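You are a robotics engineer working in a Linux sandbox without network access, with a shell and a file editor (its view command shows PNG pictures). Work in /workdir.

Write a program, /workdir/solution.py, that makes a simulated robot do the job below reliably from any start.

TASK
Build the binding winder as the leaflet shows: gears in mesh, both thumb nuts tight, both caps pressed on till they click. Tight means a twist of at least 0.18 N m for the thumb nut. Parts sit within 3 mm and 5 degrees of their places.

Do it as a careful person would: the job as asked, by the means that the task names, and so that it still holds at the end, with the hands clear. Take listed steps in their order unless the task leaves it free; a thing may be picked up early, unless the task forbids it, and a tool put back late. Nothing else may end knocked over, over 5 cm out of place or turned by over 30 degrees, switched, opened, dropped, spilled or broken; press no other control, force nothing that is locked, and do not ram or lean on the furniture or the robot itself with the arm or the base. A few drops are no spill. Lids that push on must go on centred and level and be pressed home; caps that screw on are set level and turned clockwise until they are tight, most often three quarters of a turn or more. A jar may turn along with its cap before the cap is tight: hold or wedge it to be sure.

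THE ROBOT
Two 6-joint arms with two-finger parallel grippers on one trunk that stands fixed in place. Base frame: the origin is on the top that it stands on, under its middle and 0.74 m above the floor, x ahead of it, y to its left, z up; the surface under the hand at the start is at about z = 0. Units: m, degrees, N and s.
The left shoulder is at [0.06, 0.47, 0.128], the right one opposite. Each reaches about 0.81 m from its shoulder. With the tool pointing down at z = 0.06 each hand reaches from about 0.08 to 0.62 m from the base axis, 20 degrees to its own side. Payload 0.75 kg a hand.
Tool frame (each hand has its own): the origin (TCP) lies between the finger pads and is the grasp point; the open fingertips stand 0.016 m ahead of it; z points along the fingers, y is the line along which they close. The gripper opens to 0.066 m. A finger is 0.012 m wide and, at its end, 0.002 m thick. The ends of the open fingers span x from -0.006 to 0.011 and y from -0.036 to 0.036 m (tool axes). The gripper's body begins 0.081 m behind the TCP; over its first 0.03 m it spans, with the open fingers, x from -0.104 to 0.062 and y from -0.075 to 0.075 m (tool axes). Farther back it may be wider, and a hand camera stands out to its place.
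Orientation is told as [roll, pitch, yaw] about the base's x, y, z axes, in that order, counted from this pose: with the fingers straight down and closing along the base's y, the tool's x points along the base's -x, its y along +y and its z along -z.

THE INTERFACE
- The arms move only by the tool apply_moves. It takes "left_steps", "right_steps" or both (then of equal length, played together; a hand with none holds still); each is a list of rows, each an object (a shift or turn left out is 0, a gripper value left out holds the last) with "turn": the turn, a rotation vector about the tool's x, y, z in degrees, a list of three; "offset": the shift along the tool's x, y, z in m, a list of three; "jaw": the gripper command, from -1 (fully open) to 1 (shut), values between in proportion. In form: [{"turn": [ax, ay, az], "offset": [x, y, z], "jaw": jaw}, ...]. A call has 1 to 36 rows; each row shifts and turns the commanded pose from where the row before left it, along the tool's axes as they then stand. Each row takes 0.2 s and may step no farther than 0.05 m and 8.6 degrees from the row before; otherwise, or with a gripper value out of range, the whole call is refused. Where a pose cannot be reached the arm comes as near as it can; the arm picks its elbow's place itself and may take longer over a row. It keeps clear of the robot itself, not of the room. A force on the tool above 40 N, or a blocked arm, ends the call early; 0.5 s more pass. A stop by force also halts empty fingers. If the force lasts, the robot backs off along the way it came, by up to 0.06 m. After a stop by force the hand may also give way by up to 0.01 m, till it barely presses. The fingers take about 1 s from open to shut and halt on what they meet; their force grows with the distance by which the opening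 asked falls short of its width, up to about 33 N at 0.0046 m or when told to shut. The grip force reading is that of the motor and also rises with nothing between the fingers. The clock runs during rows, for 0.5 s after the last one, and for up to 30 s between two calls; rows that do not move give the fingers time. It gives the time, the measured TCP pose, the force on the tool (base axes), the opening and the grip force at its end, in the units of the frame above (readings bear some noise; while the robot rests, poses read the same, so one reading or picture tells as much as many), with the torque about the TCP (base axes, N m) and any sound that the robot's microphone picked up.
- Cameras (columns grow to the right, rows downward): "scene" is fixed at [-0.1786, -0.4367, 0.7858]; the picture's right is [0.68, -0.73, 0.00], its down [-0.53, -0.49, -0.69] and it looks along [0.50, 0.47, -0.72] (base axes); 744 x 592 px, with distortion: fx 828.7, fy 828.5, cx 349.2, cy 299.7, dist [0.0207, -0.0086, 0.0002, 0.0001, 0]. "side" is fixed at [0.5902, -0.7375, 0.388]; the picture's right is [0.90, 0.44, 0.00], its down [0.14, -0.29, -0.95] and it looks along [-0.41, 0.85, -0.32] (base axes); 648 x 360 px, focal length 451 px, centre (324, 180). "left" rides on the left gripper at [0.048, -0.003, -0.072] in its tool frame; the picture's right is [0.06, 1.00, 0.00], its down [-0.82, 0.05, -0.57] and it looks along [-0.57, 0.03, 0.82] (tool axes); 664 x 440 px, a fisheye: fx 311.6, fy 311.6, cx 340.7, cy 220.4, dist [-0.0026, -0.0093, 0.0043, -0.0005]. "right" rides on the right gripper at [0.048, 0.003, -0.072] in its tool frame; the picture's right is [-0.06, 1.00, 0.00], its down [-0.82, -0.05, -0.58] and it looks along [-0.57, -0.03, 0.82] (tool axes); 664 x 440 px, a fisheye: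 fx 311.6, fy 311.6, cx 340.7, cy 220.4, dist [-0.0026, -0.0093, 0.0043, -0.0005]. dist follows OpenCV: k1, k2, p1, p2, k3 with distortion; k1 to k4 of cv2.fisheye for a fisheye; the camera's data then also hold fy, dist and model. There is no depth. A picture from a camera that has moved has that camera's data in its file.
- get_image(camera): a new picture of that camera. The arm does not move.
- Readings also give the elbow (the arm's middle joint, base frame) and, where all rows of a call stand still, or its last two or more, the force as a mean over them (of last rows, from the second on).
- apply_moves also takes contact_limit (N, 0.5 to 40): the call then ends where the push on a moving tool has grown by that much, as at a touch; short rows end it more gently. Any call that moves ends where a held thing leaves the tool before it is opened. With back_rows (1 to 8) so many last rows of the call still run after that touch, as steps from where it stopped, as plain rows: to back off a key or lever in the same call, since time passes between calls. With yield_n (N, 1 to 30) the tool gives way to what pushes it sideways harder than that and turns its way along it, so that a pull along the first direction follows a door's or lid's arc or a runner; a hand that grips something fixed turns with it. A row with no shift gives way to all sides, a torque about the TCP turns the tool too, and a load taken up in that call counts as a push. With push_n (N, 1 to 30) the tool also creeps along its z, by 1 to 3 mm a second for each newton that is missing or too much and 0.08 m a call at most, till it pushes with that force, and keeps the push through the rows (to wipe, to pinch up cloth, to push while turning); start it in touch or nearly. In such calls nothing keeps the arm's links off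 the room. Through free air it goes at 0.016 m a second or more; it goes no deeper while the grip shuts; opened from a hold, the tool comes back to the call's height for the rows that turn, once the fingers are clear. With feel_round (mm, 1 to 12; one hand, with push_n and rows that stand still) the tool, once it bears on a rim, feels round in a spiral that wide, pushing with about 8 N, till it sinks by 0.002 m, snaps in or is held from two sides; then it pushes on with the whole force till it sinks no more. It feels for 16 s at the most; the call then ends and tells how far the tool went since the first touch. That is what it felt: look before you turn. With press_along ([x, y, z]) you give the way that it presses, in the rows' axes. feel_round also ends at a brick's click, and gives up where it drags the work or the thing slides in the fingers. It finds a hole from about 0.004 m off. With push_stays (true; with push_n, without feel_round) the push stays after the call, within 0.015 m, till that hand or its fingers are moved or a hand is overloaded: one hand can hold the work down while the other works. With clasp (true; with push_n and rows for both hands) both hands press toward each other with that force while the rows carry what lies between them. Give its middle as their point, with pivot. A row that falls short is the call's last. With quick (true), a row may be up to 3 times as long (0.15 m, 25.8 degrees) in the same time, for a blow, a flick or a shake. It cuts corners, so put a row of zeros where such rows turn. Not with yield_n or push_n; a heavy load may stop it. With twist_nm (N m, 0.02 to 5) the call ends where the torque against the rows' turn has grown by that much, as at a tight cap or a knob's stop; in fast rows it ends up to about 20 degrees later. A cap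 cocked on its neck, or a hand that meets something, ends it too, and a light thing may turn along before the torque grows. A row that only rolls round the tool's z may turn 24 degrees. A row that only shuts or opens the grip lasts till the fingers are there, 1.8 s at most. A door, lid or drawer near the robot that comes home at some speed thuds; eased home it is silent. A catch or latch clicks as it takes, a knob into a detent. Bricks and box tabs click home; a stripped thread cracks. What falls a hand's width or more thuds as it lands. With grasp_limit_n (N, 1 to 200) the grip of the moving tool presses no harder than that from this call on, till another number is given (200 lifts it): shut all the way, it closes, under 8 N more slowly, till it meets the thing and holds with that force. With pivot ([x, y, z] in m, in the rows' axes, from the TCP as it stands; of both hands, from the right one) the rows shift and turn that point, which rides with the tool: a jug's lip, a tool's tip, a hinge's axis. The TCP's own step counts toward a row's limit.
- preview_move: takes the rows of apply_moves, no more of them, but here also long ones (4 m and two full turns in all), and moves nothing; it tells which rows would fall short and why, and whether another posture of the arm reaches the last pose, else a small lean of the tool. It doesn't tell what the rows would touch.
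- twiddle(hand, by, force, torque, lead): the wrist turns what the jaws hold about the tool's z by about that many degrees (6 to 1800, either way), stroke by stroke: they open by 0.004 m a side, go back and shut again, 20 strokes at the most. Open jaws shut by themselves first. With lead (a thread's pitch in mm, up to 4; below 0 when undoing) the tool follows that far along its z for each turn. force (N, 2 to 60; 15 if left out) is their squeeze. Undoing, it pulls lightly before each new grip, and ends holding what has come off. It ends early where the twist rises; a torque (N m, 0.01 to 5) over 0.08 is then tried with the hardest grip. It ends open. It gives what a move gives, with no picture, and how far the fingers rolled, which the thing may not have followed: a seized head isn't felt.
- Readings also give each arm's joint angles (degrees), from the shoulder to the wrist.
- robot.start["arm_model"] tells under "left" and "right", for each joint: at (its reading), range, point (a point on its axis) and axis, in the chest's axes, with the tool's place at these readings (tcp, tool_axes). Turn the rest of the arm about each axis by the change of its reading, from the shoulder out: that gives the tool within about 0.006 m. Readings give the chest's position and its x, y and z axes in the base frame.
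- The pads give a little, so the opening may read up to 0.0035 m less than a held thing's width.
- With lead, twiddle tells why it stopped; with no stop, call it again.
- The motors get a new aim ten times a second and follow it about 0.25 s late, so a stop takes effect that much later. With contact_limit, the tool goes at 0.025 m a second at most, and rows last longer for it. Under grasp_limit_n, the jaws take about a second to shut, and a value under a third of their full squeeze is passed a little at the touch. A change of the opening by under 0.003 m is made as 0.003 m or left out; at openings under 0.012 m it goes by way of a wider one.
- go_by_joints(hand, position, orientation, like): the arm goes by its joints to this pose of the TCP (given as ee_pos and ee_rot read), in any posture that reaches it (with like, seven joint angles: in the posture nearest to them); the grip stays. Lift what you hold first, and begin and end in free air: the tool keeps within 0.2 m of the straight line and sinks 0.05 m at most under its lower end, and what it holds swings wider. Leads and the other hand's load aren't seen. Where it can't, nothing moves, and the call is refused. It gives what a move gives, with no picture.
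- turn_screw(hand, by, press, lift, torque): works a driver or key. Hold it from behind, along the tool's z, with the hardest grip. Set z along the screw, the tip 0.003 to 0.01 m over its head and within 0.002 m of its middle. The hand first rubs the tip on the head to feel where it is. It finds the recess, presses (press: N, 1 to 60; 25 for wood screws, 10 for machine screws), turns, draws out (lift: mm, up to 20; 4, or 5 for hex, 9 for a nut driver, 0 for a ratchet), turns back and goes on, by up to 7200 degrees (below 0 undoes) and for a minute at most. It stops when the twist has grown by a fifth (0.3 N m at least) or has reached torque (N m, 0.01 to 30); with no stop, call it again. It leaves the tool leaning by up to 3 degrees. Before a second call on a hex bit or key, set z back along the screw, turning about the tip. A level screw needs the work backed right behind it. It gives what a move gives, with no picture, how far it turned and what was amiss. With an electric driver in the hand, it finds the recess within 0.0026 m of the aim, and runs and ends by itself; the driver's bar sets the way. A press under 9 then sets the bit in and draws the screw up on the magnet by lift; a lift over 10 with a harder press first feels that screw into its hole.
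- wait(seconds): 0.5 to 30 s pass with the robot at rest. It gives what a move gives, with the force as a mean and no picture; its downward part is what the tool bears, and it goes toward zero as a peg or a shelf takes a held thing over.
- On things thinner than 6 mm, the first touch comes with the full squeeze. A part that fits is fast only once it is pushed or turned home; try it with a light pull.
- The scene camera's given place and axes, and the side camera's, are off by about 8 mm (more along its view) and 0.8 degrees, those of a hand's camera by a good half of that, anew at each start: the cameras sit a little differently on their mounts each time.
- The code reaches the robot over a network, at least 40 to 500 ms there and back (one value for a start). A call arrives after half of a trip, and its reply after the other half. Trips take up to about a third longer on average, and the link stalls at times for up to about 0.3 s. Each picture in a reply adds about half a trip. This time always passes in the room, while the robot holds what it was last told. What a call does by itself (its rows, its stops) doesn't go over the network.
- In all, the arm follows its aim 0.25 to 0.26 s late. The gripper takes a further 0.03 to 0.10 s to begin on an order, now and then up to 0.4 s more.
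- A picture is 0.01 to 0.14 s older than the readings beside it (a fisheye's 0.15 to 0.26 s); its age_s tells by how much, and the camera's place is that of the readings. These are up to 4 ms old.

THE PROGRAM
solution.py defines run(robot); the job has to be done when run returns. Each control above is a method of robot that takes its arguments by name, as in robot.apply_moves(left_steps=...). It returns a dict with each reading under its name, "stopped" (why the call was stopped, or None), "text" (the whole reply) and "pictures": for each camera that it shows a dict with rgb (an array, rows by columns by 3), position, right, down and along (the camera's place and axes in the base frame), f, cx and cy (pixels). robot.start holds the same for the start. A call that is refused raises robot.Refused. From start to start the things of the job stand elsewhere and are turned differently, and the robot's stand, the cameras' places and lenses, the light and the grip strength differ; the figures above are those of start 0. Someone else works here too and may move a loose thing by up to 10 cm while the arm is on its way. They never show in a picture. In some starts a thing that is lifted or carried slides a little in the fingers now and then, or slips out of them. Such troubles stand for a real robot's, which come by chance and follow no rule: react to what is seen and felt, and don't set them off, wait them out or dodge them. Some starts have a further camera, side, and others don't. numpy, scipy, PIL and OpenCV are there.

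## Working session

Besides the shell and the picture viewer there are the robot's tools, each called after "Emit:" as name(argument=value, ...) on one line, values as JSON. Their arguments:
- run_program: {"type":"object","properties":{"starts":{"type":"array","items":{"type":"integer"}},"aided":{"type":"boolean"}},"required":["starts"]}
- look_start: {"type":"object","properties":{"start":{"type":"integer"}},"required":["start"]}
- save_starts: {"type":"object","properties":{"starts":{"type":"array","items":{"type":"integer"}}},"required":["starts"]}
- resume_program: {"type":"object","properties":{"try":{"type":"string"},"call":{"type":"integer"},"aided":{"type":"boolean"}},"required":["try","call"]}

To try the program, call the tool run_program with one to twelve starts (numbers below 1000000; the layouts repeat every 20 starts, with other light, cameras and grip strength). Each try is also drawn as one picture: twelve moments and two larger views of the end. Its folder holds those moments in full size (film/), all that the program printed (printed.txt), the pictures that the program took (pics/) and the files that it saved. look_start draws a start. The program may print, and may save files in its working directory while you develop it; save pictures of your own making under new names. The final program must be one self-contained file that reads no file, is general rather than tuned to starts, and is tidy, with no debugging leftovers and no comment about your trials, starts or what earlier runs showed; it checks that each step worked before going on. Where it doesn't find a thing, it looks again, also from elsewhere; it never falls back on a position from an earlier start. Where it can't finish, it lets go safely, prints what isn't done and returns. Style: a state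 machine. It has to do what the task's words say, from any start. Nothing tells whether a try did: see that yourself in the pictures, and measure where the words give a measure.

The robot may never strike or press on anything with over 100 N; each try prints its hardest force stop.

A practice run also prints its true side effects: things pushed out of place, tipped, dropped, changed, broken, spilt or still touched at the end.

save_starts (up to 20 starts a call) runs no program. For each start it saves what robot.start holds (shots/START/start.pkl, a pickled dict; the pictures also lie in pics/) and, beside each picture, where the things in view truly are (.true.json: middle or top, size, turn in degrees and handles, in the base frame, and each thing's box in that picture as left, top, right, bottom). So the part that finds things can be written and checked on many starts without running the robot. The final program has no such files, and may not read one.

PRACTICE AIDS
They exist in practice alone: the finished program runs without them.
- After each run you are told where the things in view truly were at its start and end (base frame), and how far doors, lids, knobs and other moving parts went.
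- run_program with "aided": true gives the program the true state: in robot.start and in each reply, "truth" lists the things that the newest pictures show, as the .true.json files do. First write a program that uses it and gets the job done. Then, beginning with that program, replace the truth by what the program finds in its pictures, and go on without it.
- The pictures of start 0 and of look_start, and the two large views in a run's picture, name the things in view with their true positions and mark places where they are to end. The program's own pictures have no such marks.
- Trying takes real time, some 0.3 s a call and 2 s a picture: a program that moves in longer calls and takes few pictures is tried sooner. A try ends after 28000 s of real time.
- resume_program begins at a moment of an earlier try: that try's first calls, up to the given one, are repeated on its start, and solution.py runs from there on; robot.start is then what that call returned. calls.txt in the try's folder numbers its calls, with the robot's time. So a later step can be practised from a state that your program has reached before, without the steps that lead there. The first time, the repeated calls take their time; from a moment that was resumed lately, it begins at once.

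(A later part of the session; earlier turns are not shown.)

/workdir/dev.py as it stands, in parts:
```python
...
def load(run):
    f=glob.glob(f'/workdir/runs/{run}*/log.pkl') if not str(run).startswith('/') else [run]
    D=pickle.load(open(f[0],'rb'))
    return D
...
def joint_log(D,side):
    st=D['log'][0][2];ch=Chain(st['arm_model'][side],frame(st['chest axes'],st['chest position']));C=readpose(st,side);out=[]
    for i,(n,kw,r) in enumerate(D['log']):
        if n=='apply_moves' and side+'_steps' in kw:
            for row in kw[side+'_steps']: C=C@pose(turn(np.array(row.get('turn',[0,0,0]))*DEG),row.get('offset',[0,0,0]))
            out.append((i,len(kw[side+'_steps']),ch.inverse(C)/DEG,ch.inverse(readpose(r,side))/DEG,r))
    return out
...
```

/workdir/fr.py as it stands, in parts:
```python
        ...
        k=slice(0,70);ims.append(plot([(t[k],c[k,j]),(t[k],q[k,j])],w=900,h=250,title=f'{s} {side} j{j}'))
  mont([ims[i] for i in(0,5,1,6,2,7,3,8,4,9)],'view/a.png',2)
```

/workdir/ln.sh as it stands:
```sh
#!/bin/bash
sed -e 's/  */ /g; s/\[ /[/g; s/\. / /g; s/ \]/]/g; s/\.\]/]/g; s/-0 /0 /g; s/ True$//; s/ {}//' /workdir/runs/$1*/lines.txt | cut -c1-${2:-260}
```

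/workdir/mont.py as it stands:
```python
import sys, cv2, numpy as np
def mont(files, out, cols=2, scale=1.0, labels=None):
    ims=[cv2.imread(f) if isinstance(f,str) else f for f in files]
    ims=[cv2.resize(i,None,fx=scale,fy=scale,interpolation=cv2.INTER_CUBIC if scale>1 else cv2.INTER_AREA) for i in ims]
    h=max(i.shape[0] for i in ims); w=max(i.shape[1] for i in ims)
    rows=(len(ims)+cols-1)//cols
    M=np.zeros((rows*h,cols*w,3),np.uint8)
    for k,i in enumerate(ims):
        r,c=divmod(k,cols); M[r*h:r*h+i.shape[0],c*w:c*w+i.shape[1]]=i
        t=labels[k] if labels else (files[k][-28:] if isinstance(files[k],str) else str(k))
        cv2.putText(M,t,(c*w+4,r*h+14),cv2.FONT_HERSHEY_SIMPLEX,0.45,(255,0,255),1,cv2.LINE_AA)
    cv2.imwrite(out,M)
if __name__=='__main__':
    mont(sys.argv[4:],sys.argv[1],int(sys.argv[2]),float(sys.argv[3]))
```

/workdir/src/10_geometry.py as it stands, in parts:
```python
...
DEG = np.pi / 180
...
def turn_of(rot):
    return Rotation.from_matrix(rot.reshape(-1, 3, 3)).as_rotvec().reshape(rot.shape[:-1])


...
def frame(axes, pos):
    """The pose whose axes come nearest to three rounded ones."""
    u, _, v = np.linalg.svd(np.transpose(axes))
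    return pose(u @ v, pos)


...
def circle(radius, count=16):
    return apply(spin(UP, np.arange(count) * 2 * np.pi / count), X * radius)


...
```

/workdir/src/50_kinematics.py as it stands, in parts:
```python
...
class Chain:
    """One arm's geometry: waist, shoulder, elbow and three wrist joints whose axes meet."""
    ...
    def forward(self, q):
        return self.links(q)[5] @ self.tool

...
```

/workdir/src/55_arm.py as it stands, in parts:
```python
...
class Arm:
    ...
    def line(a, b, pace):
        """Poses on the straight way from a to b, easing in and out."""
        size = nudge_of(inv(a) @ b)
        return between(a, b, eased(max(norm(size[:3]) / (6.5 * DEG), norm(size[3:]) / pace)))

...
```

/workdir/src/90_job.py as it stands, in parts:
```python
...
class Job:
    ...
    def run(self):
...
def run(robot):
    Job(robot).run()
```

```bash
cd /workdir && ./ln.sh 011_start22 110 | grep -v "candidate\|follow\|lower\|  base\| base \|held\|turned" | awk '{ $1=$1; print }' | sed -n 6,150p | cut -c1-100 | paste -sd'|' | sed 's/== /\n/g' | cut -c1-900
```

```text
32 
plan large gear 42.2|32 right True lean 0.0 at [280.2 -226.9 12] 0.0 yaw 54.2 44.7|34 
pick large gear 42.2|40 grip 18.8|42 vote large gear [5.6 3.2 2 2 2.3 2.5]|42 
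mount large gear 61.8|54 aimed [-0.3 -0.2 0 0 -0.5 24.4]|57 gate 22.2 [1 -0.4 0 3.9 7.6 22]|60 aimed [-0.2 0 0.1 -0.2 0.3 25.3]|61 gate 22.2 [-0.7 0.2 0 -0.6 -0.9 19.4]|66 seated [0.3 0.1 0 0.2 -0.3 -0.3] False|68 
check large gear 103.1|69 on pin 0.83 0.40 p1.0|69 check [0.1 0 -0.2 0.2 -0.4 -0] False|69 
choose large gear 103.1|69 
plan middle gear 103.1|69 left True lean 25.0 at [180 325 7.8] 15.9 yaw -37.0 -101.4|72 
pick middle gear 108.9|80 grip 18.2|82 
mount middle gear 122.9|85 vote large gear [0 0 0 0 0 0]|87 aimed [0.4 0 -0.2 0.2 -0.6 29.8]|88 gate 28.2 [0.9 0.2 -0.2 -0.1 0 23.9]|90 meshing [0.2 0.2 0.2 0.2 0 11.1]|92 gate 10.0 [0.1 -0.1 0.1 0 0.3 6]|93 seated [-0.1 0 -0.1 0.1 0.1 0.1] False|95 
check middle gear 145.9|96 on pin 0.85 0.85 0.21 p1.0|96 check [-0.2 0 0.1 0.1 0 0.6] False|96 
choose middle gear 145.9|96 
plan small gear 145.9|96 left True lean 15.0 at [216.5 416 12] 0.0 yaw -23.1 -60.8|98 
pick small gear 145.9|111 grip 18.8|113 vote small gear [6 1.8 2]|113 
mount small gear 171.4|125 aimed [0.2 -0.5 0.2 0.5 -0.5 22.8]|128 gate 22.2 [0.1 0 0.1 0.7 -0.3 19.4]|132 meshing [0.2 -0.2 -0.2 1.2 -0.2 13.8]|135 gate 10.0 [0 -0.1 -0.2 0.5 -0.2 4.8]|137 seated [0 0.1 -0.2 0.5 -0.2 0.4] False|139 
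check small gear 212.8|140 on pin 0.83 0.50 0.82 p0.9|140 check [-0.1 -0.2 -0.6 0 -0.2 2.1] False|140 
plan small gear 212.8|140 left True lean 0.0 at [309.2 98.1 32.1] 0.2 yaw -61.1 -60.5|142 
pick small gear 212.8|148 grip 18.8|150 vote small gear [5.8 1.6 1.8]|150 
mount small gear 223.1|162 aimed [-0.2 0.1 -0.3 0.1 -0.9 26.2]|164 gate 22.2 [-0.1 0 -0.1 -0.1 0 19.6]|166 meshing [-0.1 0.1 -0.1 -0.2 -0.4 13.3]|167 gate 10.0 [-0.1 0.1 -0.1 0 -1.1 7.5]|170 seated [0 0.1 0 -0.1 -0.9 0.6] False|172 
check small gear 254.6|173 on pin 0.78 0.33 0.76 p1.0|173 check [0 -0.1 0.6 -0.2 -0.3 2.2] False|173 
plan small gear 254.6|173 left True lean 0.0 at [309.3 98.3 32.2] 0.1 yaw -60.5 -61.1|175 
pick small gear 254.6|184 grip 18.8|186 vote small gear [6.3 2.3 2.2]|186 
mount small gear 269.5|192 aimed [-0.1 0 -0.1 -0.1 -0.1 25.2]|193 gate 22.2 [0.5 0.3 0 -0.3 0.5 18.9]|195 meshing [0.1 -0.1 0.1 -0.3 -0.1 12]|196 gate 10.0 [-0.2 -0.2 0 -0.2 0.1 6.3]|199 seated [-0.2 -0.2 0 0.3 -0.8 0.5] False|201 
check small gear 291.4|202 on pin 0.75 0.37 0.69 p1.0|202 check [-0.1 -0.1 0.7 -0.1 -0.2 2.4] False|202 
plan small gear 291.4|202 left True lean 0.0 at [309.3 98.4 32.4] 0.1 yaw -60.1 -60.8|204 
pick small gear 291.4|210 grip 18.8|212 vote small gear [5.9 1.3 1.5]|212 
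mount small gear 300.8|221 aimed [0 -0.3 0.2 0 -0.7 25.6]|223 gate 22.2 [0.2 0.2 0.3 0 -0.7 17.7]|225 meshing [0 0.1 0.1 0 -0.6 12.9]|226 gate 10.0 [0.2 0.2 0.2 0 -0.5 7.1]|230 seated [-0.1 0 0.2 -0.2 -0.3 0.8] False|232 
check small gear 330.4|233 on pin 0.77 0.38 0.65 p1.0|233 check [-0.1 -0.2 0.6 -0.2 -0.1 2.2] False|233 
plan small gear 330.4|233 left True lean 0.0 at [309.5 98.2 32.2] 0.2 yaw -59.9 -60.4|235 
pick small gear 330.4|241 grip 18.5|243 vote small gear [5.5 1.6 1.5]|243 
mount small gear 340.0|254 aimed [0 0 0.1 -0.2 -0.5 24]|255 gate 22.2 [0.6 0.2 0 -0.2 0.2 18.7]|257 meshing [-0.2 0.1 0 0.4 -0.7 11.6]|258 gate 10.0 [0 0.1 -0.1 0 -0.3 5]|261 seated [-0.2 -0.1 0.2 0.3 -0.5 0.6] False|263 
check small gear 369.8|264 on pin 0.79 0.32 0.78 p1.0|264 check [0 0 1 -0.1 -0.1 2] False|264 
plan small gear 369.8|264 left True lean 0.0 at [309.1 98.2 32] 0.0 yaw -58.9 -59.9|266 
pick small gear 369.8|278 grip 18.8|280 vote small gear [6.7 1.2 1.8]|280 
mount small gear 388.1|286 aimed [0 0.2 -0.6 0.3 0.2 25.6]|287 gate 22.2 [0.7 0.6 -0.7 -0.9 1 19.4]|289 meshing [-0.2 0.1 0.1 -0.8 0.6 13.2]|290 gate 10.0 [-0.1 0.1 0.2 -0.7 0.5 7.2]|294 seated [-0.2 -0.1 0.2 -0.1 -0.5 0.6] False|296 
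check small gear 411.7|297 on pin 0.74 0.35 0.73 p1.0|297 check [0.2 -0.1 1.5 -0.2 -0.1 2] False|297 
plan small gear 411.7|297 left True lean 0.0 at [309.3 98.2 32] 0.3 yaw -58.8 -60.3|299 
pick small gear 411.7|308 grip 18.5|310 vote small gear [6.3 1.9 1.7]|310 
mount small gear 425.3|322 aimed [-0.3 -0.3 -0.1 1.1 -1 24]|323 gate 22.2 [0.3 0.1 -0.2 -0.2 0.1 18.6]|325 meshing [0.1 0 -0.2 -0.3 0.4 12.9]|326 gate 10.0 [0 -0.2 -0.2 -0.2 0.3 6.3]|330 seated [-0.1 -0.2 -0.3 -0.2 0.4 0.7] False|332 
check small gear 457.8|333 on pin 0.76 0.37 0.43 p1.0|333 check [-0.4 -0.1 0.5 -0.2 0.2 1] False|333 
choose small gear 457.8|333 
plan bridge plate 457.8|333 left True lean 10.0 at [449.2 45.8 24] 0.0 yaw -90.3 -90.5|335 
pick bridge plate 457.8|348 grip 39.8|350 vote bridge plate [5.6 0.1]|350 
mount bridge plate 481.7|359 aimed [0.2 0 -0.2 0.6 0 19.6]|360 gate 18.0 [0.4 0 0 0.3 0.4 15.3]|363 seated [0 0 -0.1 0.2 0.3 0.6] False|365 
check bridge plate 506.4|366 on pin 0.85 0.13 p0.9|366 check [0 -1 -0.1 -0.3 0.2 -0.6] False|366 
choose bridge plate 506.4|366 
plan thumb nut 506.4|366 right True lean 0.0 at [407.6 -148.8 12] 0.0 yaw 44.6 59.6|369 
pick thumb nut 512.1
```

```bash
cd /workdir && ./ln.sh 011_start22 110 | awk '$1>=45 && $1<=68' | cut -c1-100; cat > t2.py <<'E'
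from dev import *
D=load('011_start22')
for i in(54,55,56,57,58,59,140,173,202):
    r=D['log'][i][2];print(i,[(t['name'][:6],t['centre'],t['tilt'],t['yaw']) for t in r.get('truth') or [] if t['name'] in(('winder base','large gear') if i<100 else ('small gear',))])
E
python3 t2.py
```

```text
45 held 0.90 0.85 p1.0 [-0.2 -0.2 -0.1] [0.1 0.1 -0.4]
47 held 0.87 0.82 p1.0 [0 0 0.1] [0.1 0 -0.1]
54 aimed [-0.3 -0.2 0 0 -0.5 24.4]
56 lower 2.7 3.2 2.7 [-0.8 -1 5.3]
57 lower 2.7 5.7 2.8 [-7.4 -11.3 1.9]
57 gate 22.2 [1 -0.4 0 3.9 7.6 22]
59 held 0.87 0.82 p1.0 [0 0.2 0.2] [0.1 0 0]
60 aimed [-0.2 0 0.1 -0.2 0.3 25.3]
61 gate 22.2 [-0.7 0.2 0 -0.6 -0.9 19.4]
62 lower 19.4 7.0 12.4 [8.3 14.5 -1]
63 lower 12.4 7.0 7.1 [-1.2 -1.6 2]
64 lower 7.1 7.0 1.7 [0.4 0.6 2.7]
65 lower 1.7 2.2 1.1 [1 0.5 3.1]
66 lower 1.1 4.1 -0.3 [1.1 1.4 6.2]
66 seated [0.3 0.1 0 0.2 -0.3 -0.3] False
68 == check large gear 103.1
54 [('large ', [0.305, -0.002, 0.081], 0, -90.0), ('winder', [0.305, 0.05, 0.041], 0, -90.0)]
55 [('large ', [0.306, 0.0, 0.078], 0, -90.0), ('winder', [0.305, 0.05, 0.041], 0, -90.0)]
56 [('large ', [0.307, 0.003, 0.078], 1, -90.0), ('winder', [0.305, 0.05, 0.041], 0, -90.0)]
57 [('large ', [0.309, 0.006, 0.078], 1, -90.0), ('winder', [0.305, 0.05, 0.041], 0, -90.0)]
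58 [('large ', [0.306, 0.0, 0.083], 1, -90.0), ('winder', [0.305, 0.05, 0.041], 0, -90.0)]
59 [('large ', [0.306, 0.0, 0.083], 1, -90.0), ('winder', [0.305, 0.05, 0.041], 0, -90.0)]
140 [('small ', [0.305, 0.101, 0.061], 0, 89.0)]
173 [('small ', [0.305, 0.101, 0.061], 0, 90.0)]
202 [('small ', [0.305, 0.101, 0.061], 0, 90.0)]
```

```bash
cd /workdir && cat > t2.py <<'E'
from dev import *
for run in('011_start22','011_start27','011_start30'):
  D=load(run);st=D['log'][0][2]
  for side in('left','right'):
    ch=Chain(st['arm_model'][side],frame(st['chest axes'],st['chest position']));A=[];B=[]
    for i,n,c,q,r in joint_log(D,side):
        if r['stopped']:break
        q=q*DEG;T=ch.forward(q);V=ch.forward(q+1e-5*np.eye(6))
        J=np.c_[(V[:,:3,3]-T[:3,3]),turn_of(V[:,:3,:3]@T[:3,:3].T)]/1e-5
        A.append(c-q/DEG);B.append(-J@np.r_[r[side+'_wrist_force'],r[side+'_torque']])
    A=np.array(A);B=np.array(B)
    P=[np.polyfit(A[:,j],B[:,j],1) for j in range(6)]
    print(run[-2:],side,len(A),'k Nm/deg',np.round([p[0] for p in P],3),'zero deg',np.round([-p[1]/p[0] for p in P],2),'r',np.round([np.corrcoef(A[:,j],B[:,j])[0,1] for j in range(6)],2))
    print('     |tau| med',np.round(np.median(np.abs(B),0),2),'p90',np.round(np.percentile(np.abs(B),90,0),2))
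E
python3 t2.py
```

```text
22 left 279 k Nm/deg [0.26 1.29 1.3  0.1  0.05 0.  ] zero deg [ 0.14 -0.25 -0.59  0.01 -2.47  0.83] r [0.14 0.62 0.46 0.25 0.02 0.04]
     |tau| med [0.16 0.71 0.94 0.08 0.46 0.02] p90 [0.4  2.12 2.67 0.2  1.67 0.04]
22 right 43 k Nm/deg [0.49 0.98 1.75 0.01 0.31 0.05] zero deg [ 0.03 -0.55  0.2   1.86 -1.2   0.05] r [0.14 0.64 0.32 0.02 0.07 0.36]
     |tau| med [0.15 0.98 1.02 0.07 0.6  0.02] p90 [0.58 1.76 2.97 0.16 2.41 0.06]
27 left 212 k Nm/deg [ 0.38  1.14  2.01  0.06 -0.04  0.01] zero deg [-0.14 -0.04 -0.2  -0.01  4.48 -0.01] r [ 0.23  0.6   0.56  0.12 -0.01  0.05]
     |tau| med [0.18 0.9  1.15 0.08 0.71 0.02] p90 [0.45 2.26 3.02 0.2  1.95 0.04]
27 right 105 k Nm/deg [ 0.06  0.98  3.08  0.07 -0.27  0.04] zero deg [ 0.14 -0.98  0.39  0.03  1.2  -0.08] r [ 0.02  0.46  0.56  0.12 -0.05  0.33]
     |tau| med [0.18 0.59 1.36 0.09 0.77 0.02] p90 [0.44 1.9  3.47 0.18 2.3  0.05]
30 left 247 k Nm/deg [ 0.26  1.06  3.03  0.1  -0.14  0.  ] zero deg [ 0.2   0.04 -0.18 -0.03 -1.49 -0.13] r [ 0.18  0.57  0.73  0.32 -0.04  0.04]
     |tau| med [0.18 0.64 1.57 0.08 0.96 0.02] p90 [0.42 1.9  2.67 0.22 1.7  0.05]
30 right 85 k Nm/deg [0.34 0.57 2.14 0.12 0.15 0.04] zero deg [ 0.2  -0.43 -0.02  0.46 -1.74 -0.21] r [0.17 0.45 0.42 0.28 0.03 0.28]
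     |tau| med [0.21 0.66 1.13 0.11 0.91 0.02] p90 [0.54 1.48 3.02 0.22 2.19 0.05]
```

```bash
cd /workdir && cat > t2.py <<'E'
from dev import *
for run,side,rng in(('011_start22','right',range(52,67)),('011_start23','right',range(71,76))):
    D=load(run);st=D['log'][0][2];ch=Chain(st['arm_model'][side],frame(st['chest axes'],st['chest position']));pq=None
    for i,n,c,q,r in joint_log(D,side):
        if i in rng: print(i,'aim-q',np.round(c-q,2),'dq',np.round(q-pq,2),'F',r[side+'_wrist_force'],r[side+'_torque'])
        pq=q
    print(q)
E
python3 t2.py
```

```text
52 aim-q [-0.08 -1.7   0.35  0.64 -0.31 -0.09] dq [ 0.03 -0.07  0.02 -0.02 -0.04  0.03] F [4.9, 9.4, -2.3] [0.03, -0.06, -0.04]
53 aim-q [-0.04 -1.7   0.3   0.62 -0.46 -0.06] dq [-0.04 -0.1   0.05  0.02  0.15 -0.03] F [0.9, 1.2, -4.0] [0.23, -0.13, 0.03]
54 aim-q [-0.03 -1.73  0.5   0.37 -1.04 -0.15] dq [-0.01  0.03 -0.2  -0.34  0.05 -0.06] F [0.7, 1.6, -3.0] [-0.09, 0.15, 0.02]
55 aim-q [-0.06  0.14  0.51  0.46 -0.38 -0.27] dq [ 0.02  0.27 -0.01 -0.09 -0.66  0.11] F [-2.6, -3.8, 2.1] [0.07, -0.04, -0.06]
56 aim-q [-0.25 -0.16  0.53  0.84 -0.66 -0.17] dq [-0.05  0.38 -0.67  0.18 -0.26 -0.18] F [-0.8, -1.0, 5.3] [-0.36, 0.09, 0.0]
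57 aim-q [-0.1   0.38  0.05  0.47 -0.15 -0.08] dq [-0.12  0.47 -0.87  0.35  0.12 -0.16] F [-7.4, -11.3, 1.9] [0.01, -0.1, -0.02]
58 aim-q [ 0.05 -1.63  0.53  0.4   0.22 -0.02] dq [ 0.09 -1.28  1.42 -0.2   0.33 -0.06] F [7.1, 13.1, -0.9] [0.21, -0.01, -0.02]
60 aim-q [ 0.01  0.03  0.46  0.49 -0.14  0.01] dq [ 0.04  0.1   0.08 -0.09  0.36 -0.03] F [0.4, -1.1, 0.9] [0.1, -0.03, 0.01]
61 aim-q [ 0.    0.08  0.25  0.54 -0.03 -0.09] dq [ 0.    0.53  0.2  -0.06 -0.1   0.11] F [-2.2, -6.3, 0.3] [0.09, -0.02, -0.01]
62 aim-q [-0.03 -1.62  0.74  0.41 -0.58 -0.07] dq [-0.18 -0.36  1.98  0.37 -2.32 -0.03] F [8.3, 14.5, -1.0] [-0.21, 0.07, -0.02]
63 aim-q [ 0.19  0.05  0.75  0.2  -0.57  0.35] dq [-0.01  0.17  0.73 -0.04 -1.09 -0.05] F [-1.2, -1.6, 2.0] [-0.11, 0.17, 0.02]
64 aim-q [ 0.16  0.11  0.63  0.19 -0.51  0.32] dq [ 0.    0.32  0.49  0.01 -0.8  -0.03] F [0.4, 0.6, 2.7] [-0.21, 0.17, 0.04]
65 aim-q [ 0.16  0.13  0.61  0.16 -0.49  0.3 ] dq [ 0.01  0.05  0.03  0.   -0.08  0.  ] F [1.0, 0.5, 3.1] [-0.25, 0.2, 0.0]
66 aim-q [ 0.17  0.28  0.55  0.18 -0.5   0.39] dq [-0.    0.01  0.26 -0.02 -0.36 -0.11] F [1.1, 1.4, 6.2] [-0.33, 0.16, 0.01]
[20.29 -0.06 97.16  3.33 83.16  1.15]
71 aim-q [ 0.24  0.37  0.66 -0.22 -0.57  0.23] dq [ 0.05  0.49  0.5  -0.07 -0.96  0.13] F [1.0, 0.4, 2.9] [-0.12, 0.18, -0.02]
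72 aim-q [ 0.3   0.36  0.74 -0.26 -0.73  0.45] dq [-0.04  0.5   0.42  0.06 -0.82 -0.12] F [1.5, 0.6, 1.9] [-0.16, 0.15, 0.03]
73 aim-q [ 0.24  0.31  0.71 -0.14 -0.58  0.21] dq [ 0.04  0.36  0.42 -0.11 -0.86  0.15] F [0.0, -0.2, 5.1] [-0.33, 0.16, 0.01]
74 aim-q [ 0.24  0.29  0.71 -0.18 -0.59  0.3 ] dq [0. 0. 0. 0. 0. 0.] F [-0.6, -0.2, 6.4] [-0.3, 0.12, 0.0]
75 aim-q [ 0.27  0.55  0.85 -0.26 -0.84  0.24] dq [-0.04 -0.01  0.06  0.09 -0.18  0.01] F [1.1, -0.2, 13.1] [-0.39, 0.17, -0.01]
[19.41 -1.66 99.1   4.54 83.5  -0.14]
```

```bash
cd /workdir && cat > t2.py <<'E'
from dev import *
ims=[]
for run,side in(('011_start22','left'),('011_start27','left'),('011_start30','left'),('011_start24','left')):
    D=load(run);L=[]
    for i,n,c,q,r in joint_log(D,side):
        if r['stopped']:break
        L.append((c,q))
    c,q=map(np.array,zip(*L));e=(c-q)[1:];dq=np.diff(q,axis=0);dc=np.diff(c,axis=0)
    for j in(1,2,4):
        im=np.full((210,600,3),255,np.uint8);n=min(len(e),190)
        for y in(-2,-1,0,1):cv2.line(im,(0,int(80-y*55)),(600,int(80-y*55)),(200,200,200))
        for k in range(n):
            col=(0,0,230) if dq[k,j]>.09 else (230,0,0) if dq[k,j]<-.09 else (0,170,0) if abs(dc[k,j])>.1 else (170,170,170)
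            cv2.circle(im,(10+3*k,int(80-e[k,j]*55)),3 if abs(dq[k,j])>1 else 2,col,-1 if abs(dq[k,j])<=1 else 1)
        cv2.putText(im,f'{run[-2:]} j{j}',(0,12),0,.45,(0,0,0));ims.append(im)
cv2.imwrite('view/a.png',np.vstack([np.hstack(ims[k:k+3]) for k in range(0,12,3)]))
E
python3 t2.py
```

```text
(no output)
```

View /workdir/view/a.png

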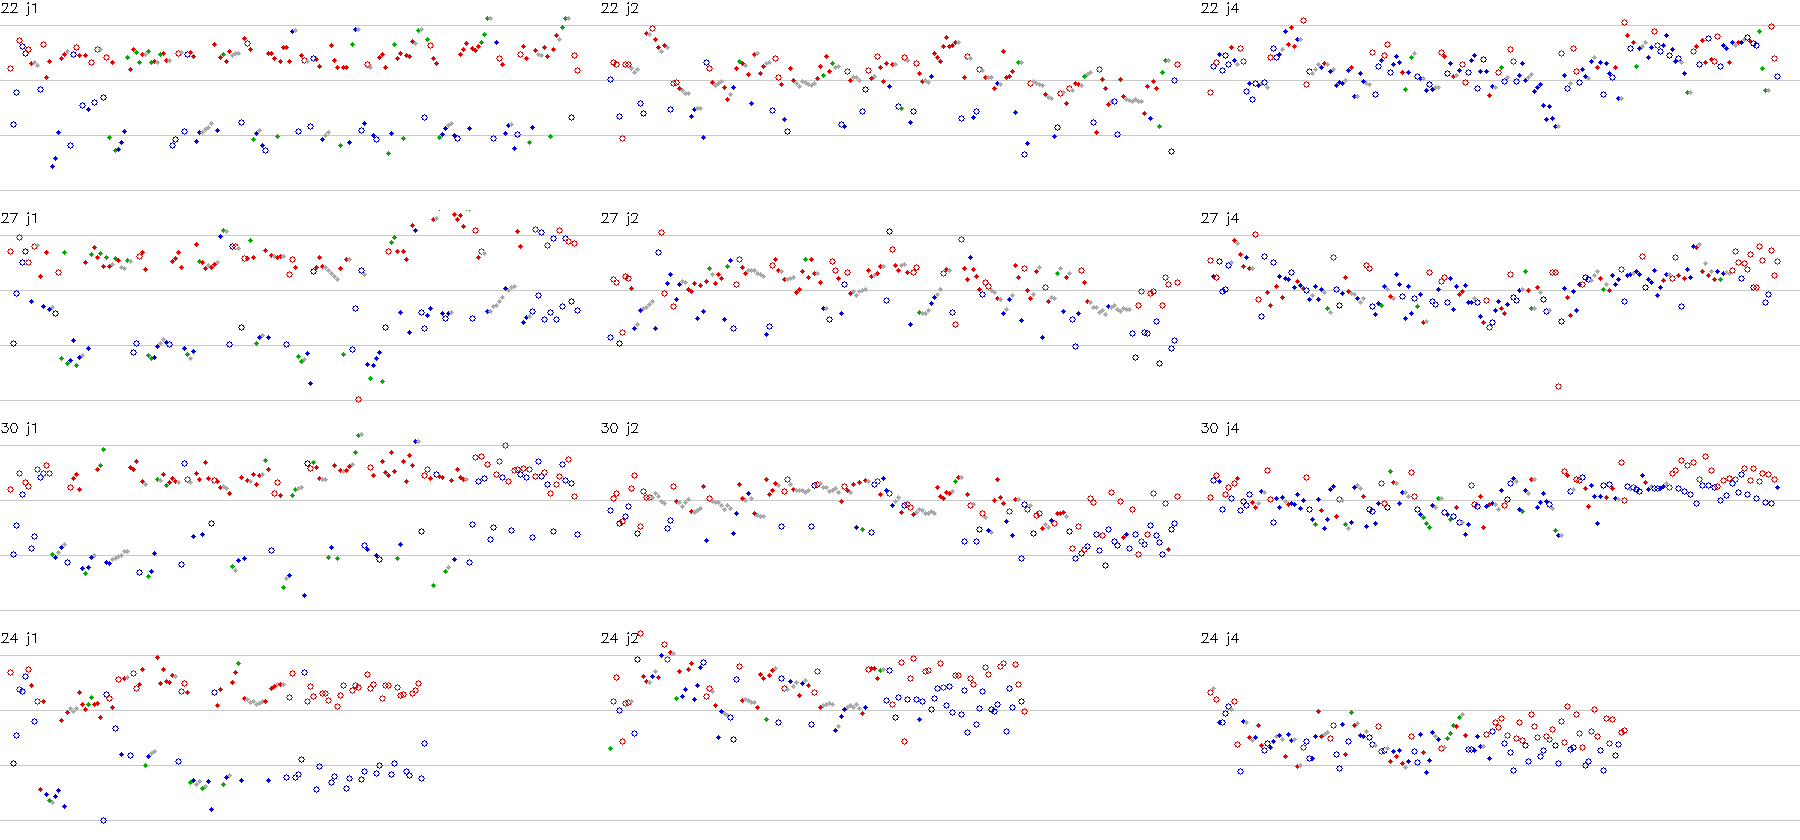

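```bash
cd /workdir && cat > sm.sh <<'E'
#!/bin/bash
# sm.sh run from to [exclude regex]
/workdir/ln.sh $1 150 | awk -v a=$2 -v b=$3 '$1>=a && $1<=b' | grep -Ev "${4:-candidate|follow|lower| base 0| base 1|held|turned|vote|== choose|== resume}" | sed 's/ False$/ F/' | paste -sd'|' | sed 's/|\([0-9]*\) == /\n\1 /g' | cut -c1-${5:-1100}
E
chmod +x sm.sh; ./sm.sh 011_start22 369 640 | head -12; echo; ./sm.sh 011_start27 260 470 | grep -v "^[0-9]* \(plan\|recover\)" | head -12
```

```text
369 == pick thumb nut 512.1|381 grip 25.2
383 mount thumb nut 532.2
385 recover thumb nut 535.4
388 search thumb nut 539.6
397 plan thumb nut 554.6|397 right True lean 0.0 at [404.3 -143.5 12] 0.0 yaw 44.6 59.7
399 pick thumb nut 554.6|405 grip 24.1
407 mount thumb nut 567.7|419 aimed [0.3 -0.3 -0.1 1.2 1.2 13.7]|422 gate 9.8 [0.5 -0.6 -0.1 2.5 2.9 10.7]|426 aimed [0.1 0 0 0.3 0.2 11.2]|429 gate 9.8 [0.2 -0.1 0 0.4 0.8 10.2]|434 aimed [0.3 -0.2 -0.2 0.9 0.5 13.3]|437 gate 9.8 [0.3 -0.2 -0.2 1.1 0.9 9.7]|442 aimed [-0.3 0.1 0.2 -0.4 0.9 13]|443 gate 9.8 [-1 0.8 -0.1 -0.3 -1.1 6]|443 seated [-1 0.8 -0.1 -0.3 -1.1 6] F
445 check thumb nut 625.4|446 on pin 0.65 0.62 0.62 p1.0|446 check [0 0 0 0.2 0 3.3] F
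446 fasten thumb nut 625.4|456 stroke 318.1 2.4 4.9 24.9 False [1.1 -0.4 1]|465 stroke 319.4 1.5 5.0 24.1 False [0.1 0.5 0.2]|474 stroke 319.5 0.6 6.1 23.8 False [-0.6 0 -1.6]|481 stroke 319.8 0.0 -1.7 23.8 False [-0.6 0.3 -1.1]|491 stroke 318.5 0.0 -1.8 24.9 False [-2.1 -0.5 0.4]|498 stroke 319.4 0.0 4.7 24.1 False [-1.3 2.1 -2.1]|508 stroke 249.8 0.0 -16.5 24.9 True [-0.6 0.7 1]|509 pull 16.9 89.9|510 pull 20.5 91.9|511 pull 21.0 94.6|512 pull 20.6 97.0|513 pull 15.2 99.6|514 pull 11.5 102.4|515 pull 9.5 105.2|516 pull 6.6 107.6|517 pull 5.5 110.3|518 pull 11.1 112.9|519 pull 13.3 114.9|520 pull 12.7 117.7|521 pull 14.7 120.1|522 pull 15.3 122.5|523 pull 18.3 125.0|529 stroke 2.4 0.0 -11.2 25.2 True [1.2 -0.3 0.9]|530 pull 17.3 -158.7|531 pull 29.5 -156.6|532 pull 30.9 -154.3
534 check thumb nut 828.2|535 on pin 0.72 0.37 0.72 p0.9|535 check [-0.1 0 0 0.1 0 0.5]
535 plan thumb nut 828.2|535 left True lean 0.0 at [401.1 179.4 12] 0.0 yaw -42.3 -46.5
539 pick thumb nut 839.6|551 grip 24.9

261 aimed [-0.3 -0.1 0 -0.3 -0.2 13.4]|262 gate 9.8 [-0.5 0.5 0.1 -0.4 -0.2 6.7]|264 seated [0 -0.2 0.2 -0.3 0 6.6] F
266 check thumb nut 489.2|267 on pin 0.70 0.72 0.71 p1.0|267 check [0.1 -0.1 0.2 -0.1 0 6.5] F
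267 fasten thumb nut 489.2|275 stroke 318.5 5.6 6.8 24.8 False [-0.3 -0.6 -1.9]|283 stroke 319.3 4.7 3.8 25.2 False [-0.7 0.7 0.9]|290 stroke 319.7 3.9 3.5 25.2 False [0 -0.4 -1.6]|294 stroke 319.8 3.0 0.6 25.2 False [0 -0.5 -1.9]|299 stroke 319.8 2.1 2.8 24.8 False [0 -1 -1.8]|303 stroke 319.4 1.2 8.1 24.5 False [-0.1 0 -1.7]|309 stroke 253.6 0.5 -17.1 24.5 True [-0.5 0.2 -1.3]|310 pull 11.5 93.8|311 pull 12.5 96.4|312 pull 14.5 98.5|313 pull 21.5 100.8|314 pull 28.4 103.1|315 pull 19.8 106.2|316 pull 24.8 108.2|317 pull 25.6 110.8
319 check thumb nut 621.7|320 on pin 0.76 0.33 0.74 p1.0|320 check [0 -0.1 0.2 -0.1 0.1 -0.5]
323 pick thumb nut 630.0|334 grip 24.8
336 mount thumb nut 655.8|348 aimed [-0.1 0.4 -0.5 -2.1 -2.3 12.6]|351 gate 9.8 [-0.8 -0.1 -0.5 -1.4 -5.2 8.8]|356 aimed [-0.5 0.3 0 -0.4 -0.3 11.8]|359 gate 9.8 [-0.8 -0.1 -0.3 1.3 -2.6 8.6]|364 aimed [-0.3 -0.2 0.2 0.8 -0.6 12.1]|367 gate 9.8 [-0.5 -0.3 0.1 1.7 -3.4 8]|369 seated [-0.8 -0.2 -0.1 1.8 -6.4 7.4] F
371 check thumb nut 722.6|372 on pin 0.44 0.41 0.39 p0.8|372 check [0 0 -0.1 0 0 -0.2] F
372 fasten thumb nut 722.6|386 stroke 318.7 0.0 -2.2 24.8 False [-0.8 0.4 2.3]|393 TROUBLE the fingers did not get the thumb nut
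396 search thumb nut 782.2
404 pick thumb nut 796.7|407 TROUBLE the thumb nut is not where it was
410 search thumb nut 810.5
418 pick thumb nut 825.5|421 TROUBLE the thumb nut is not where it was
```

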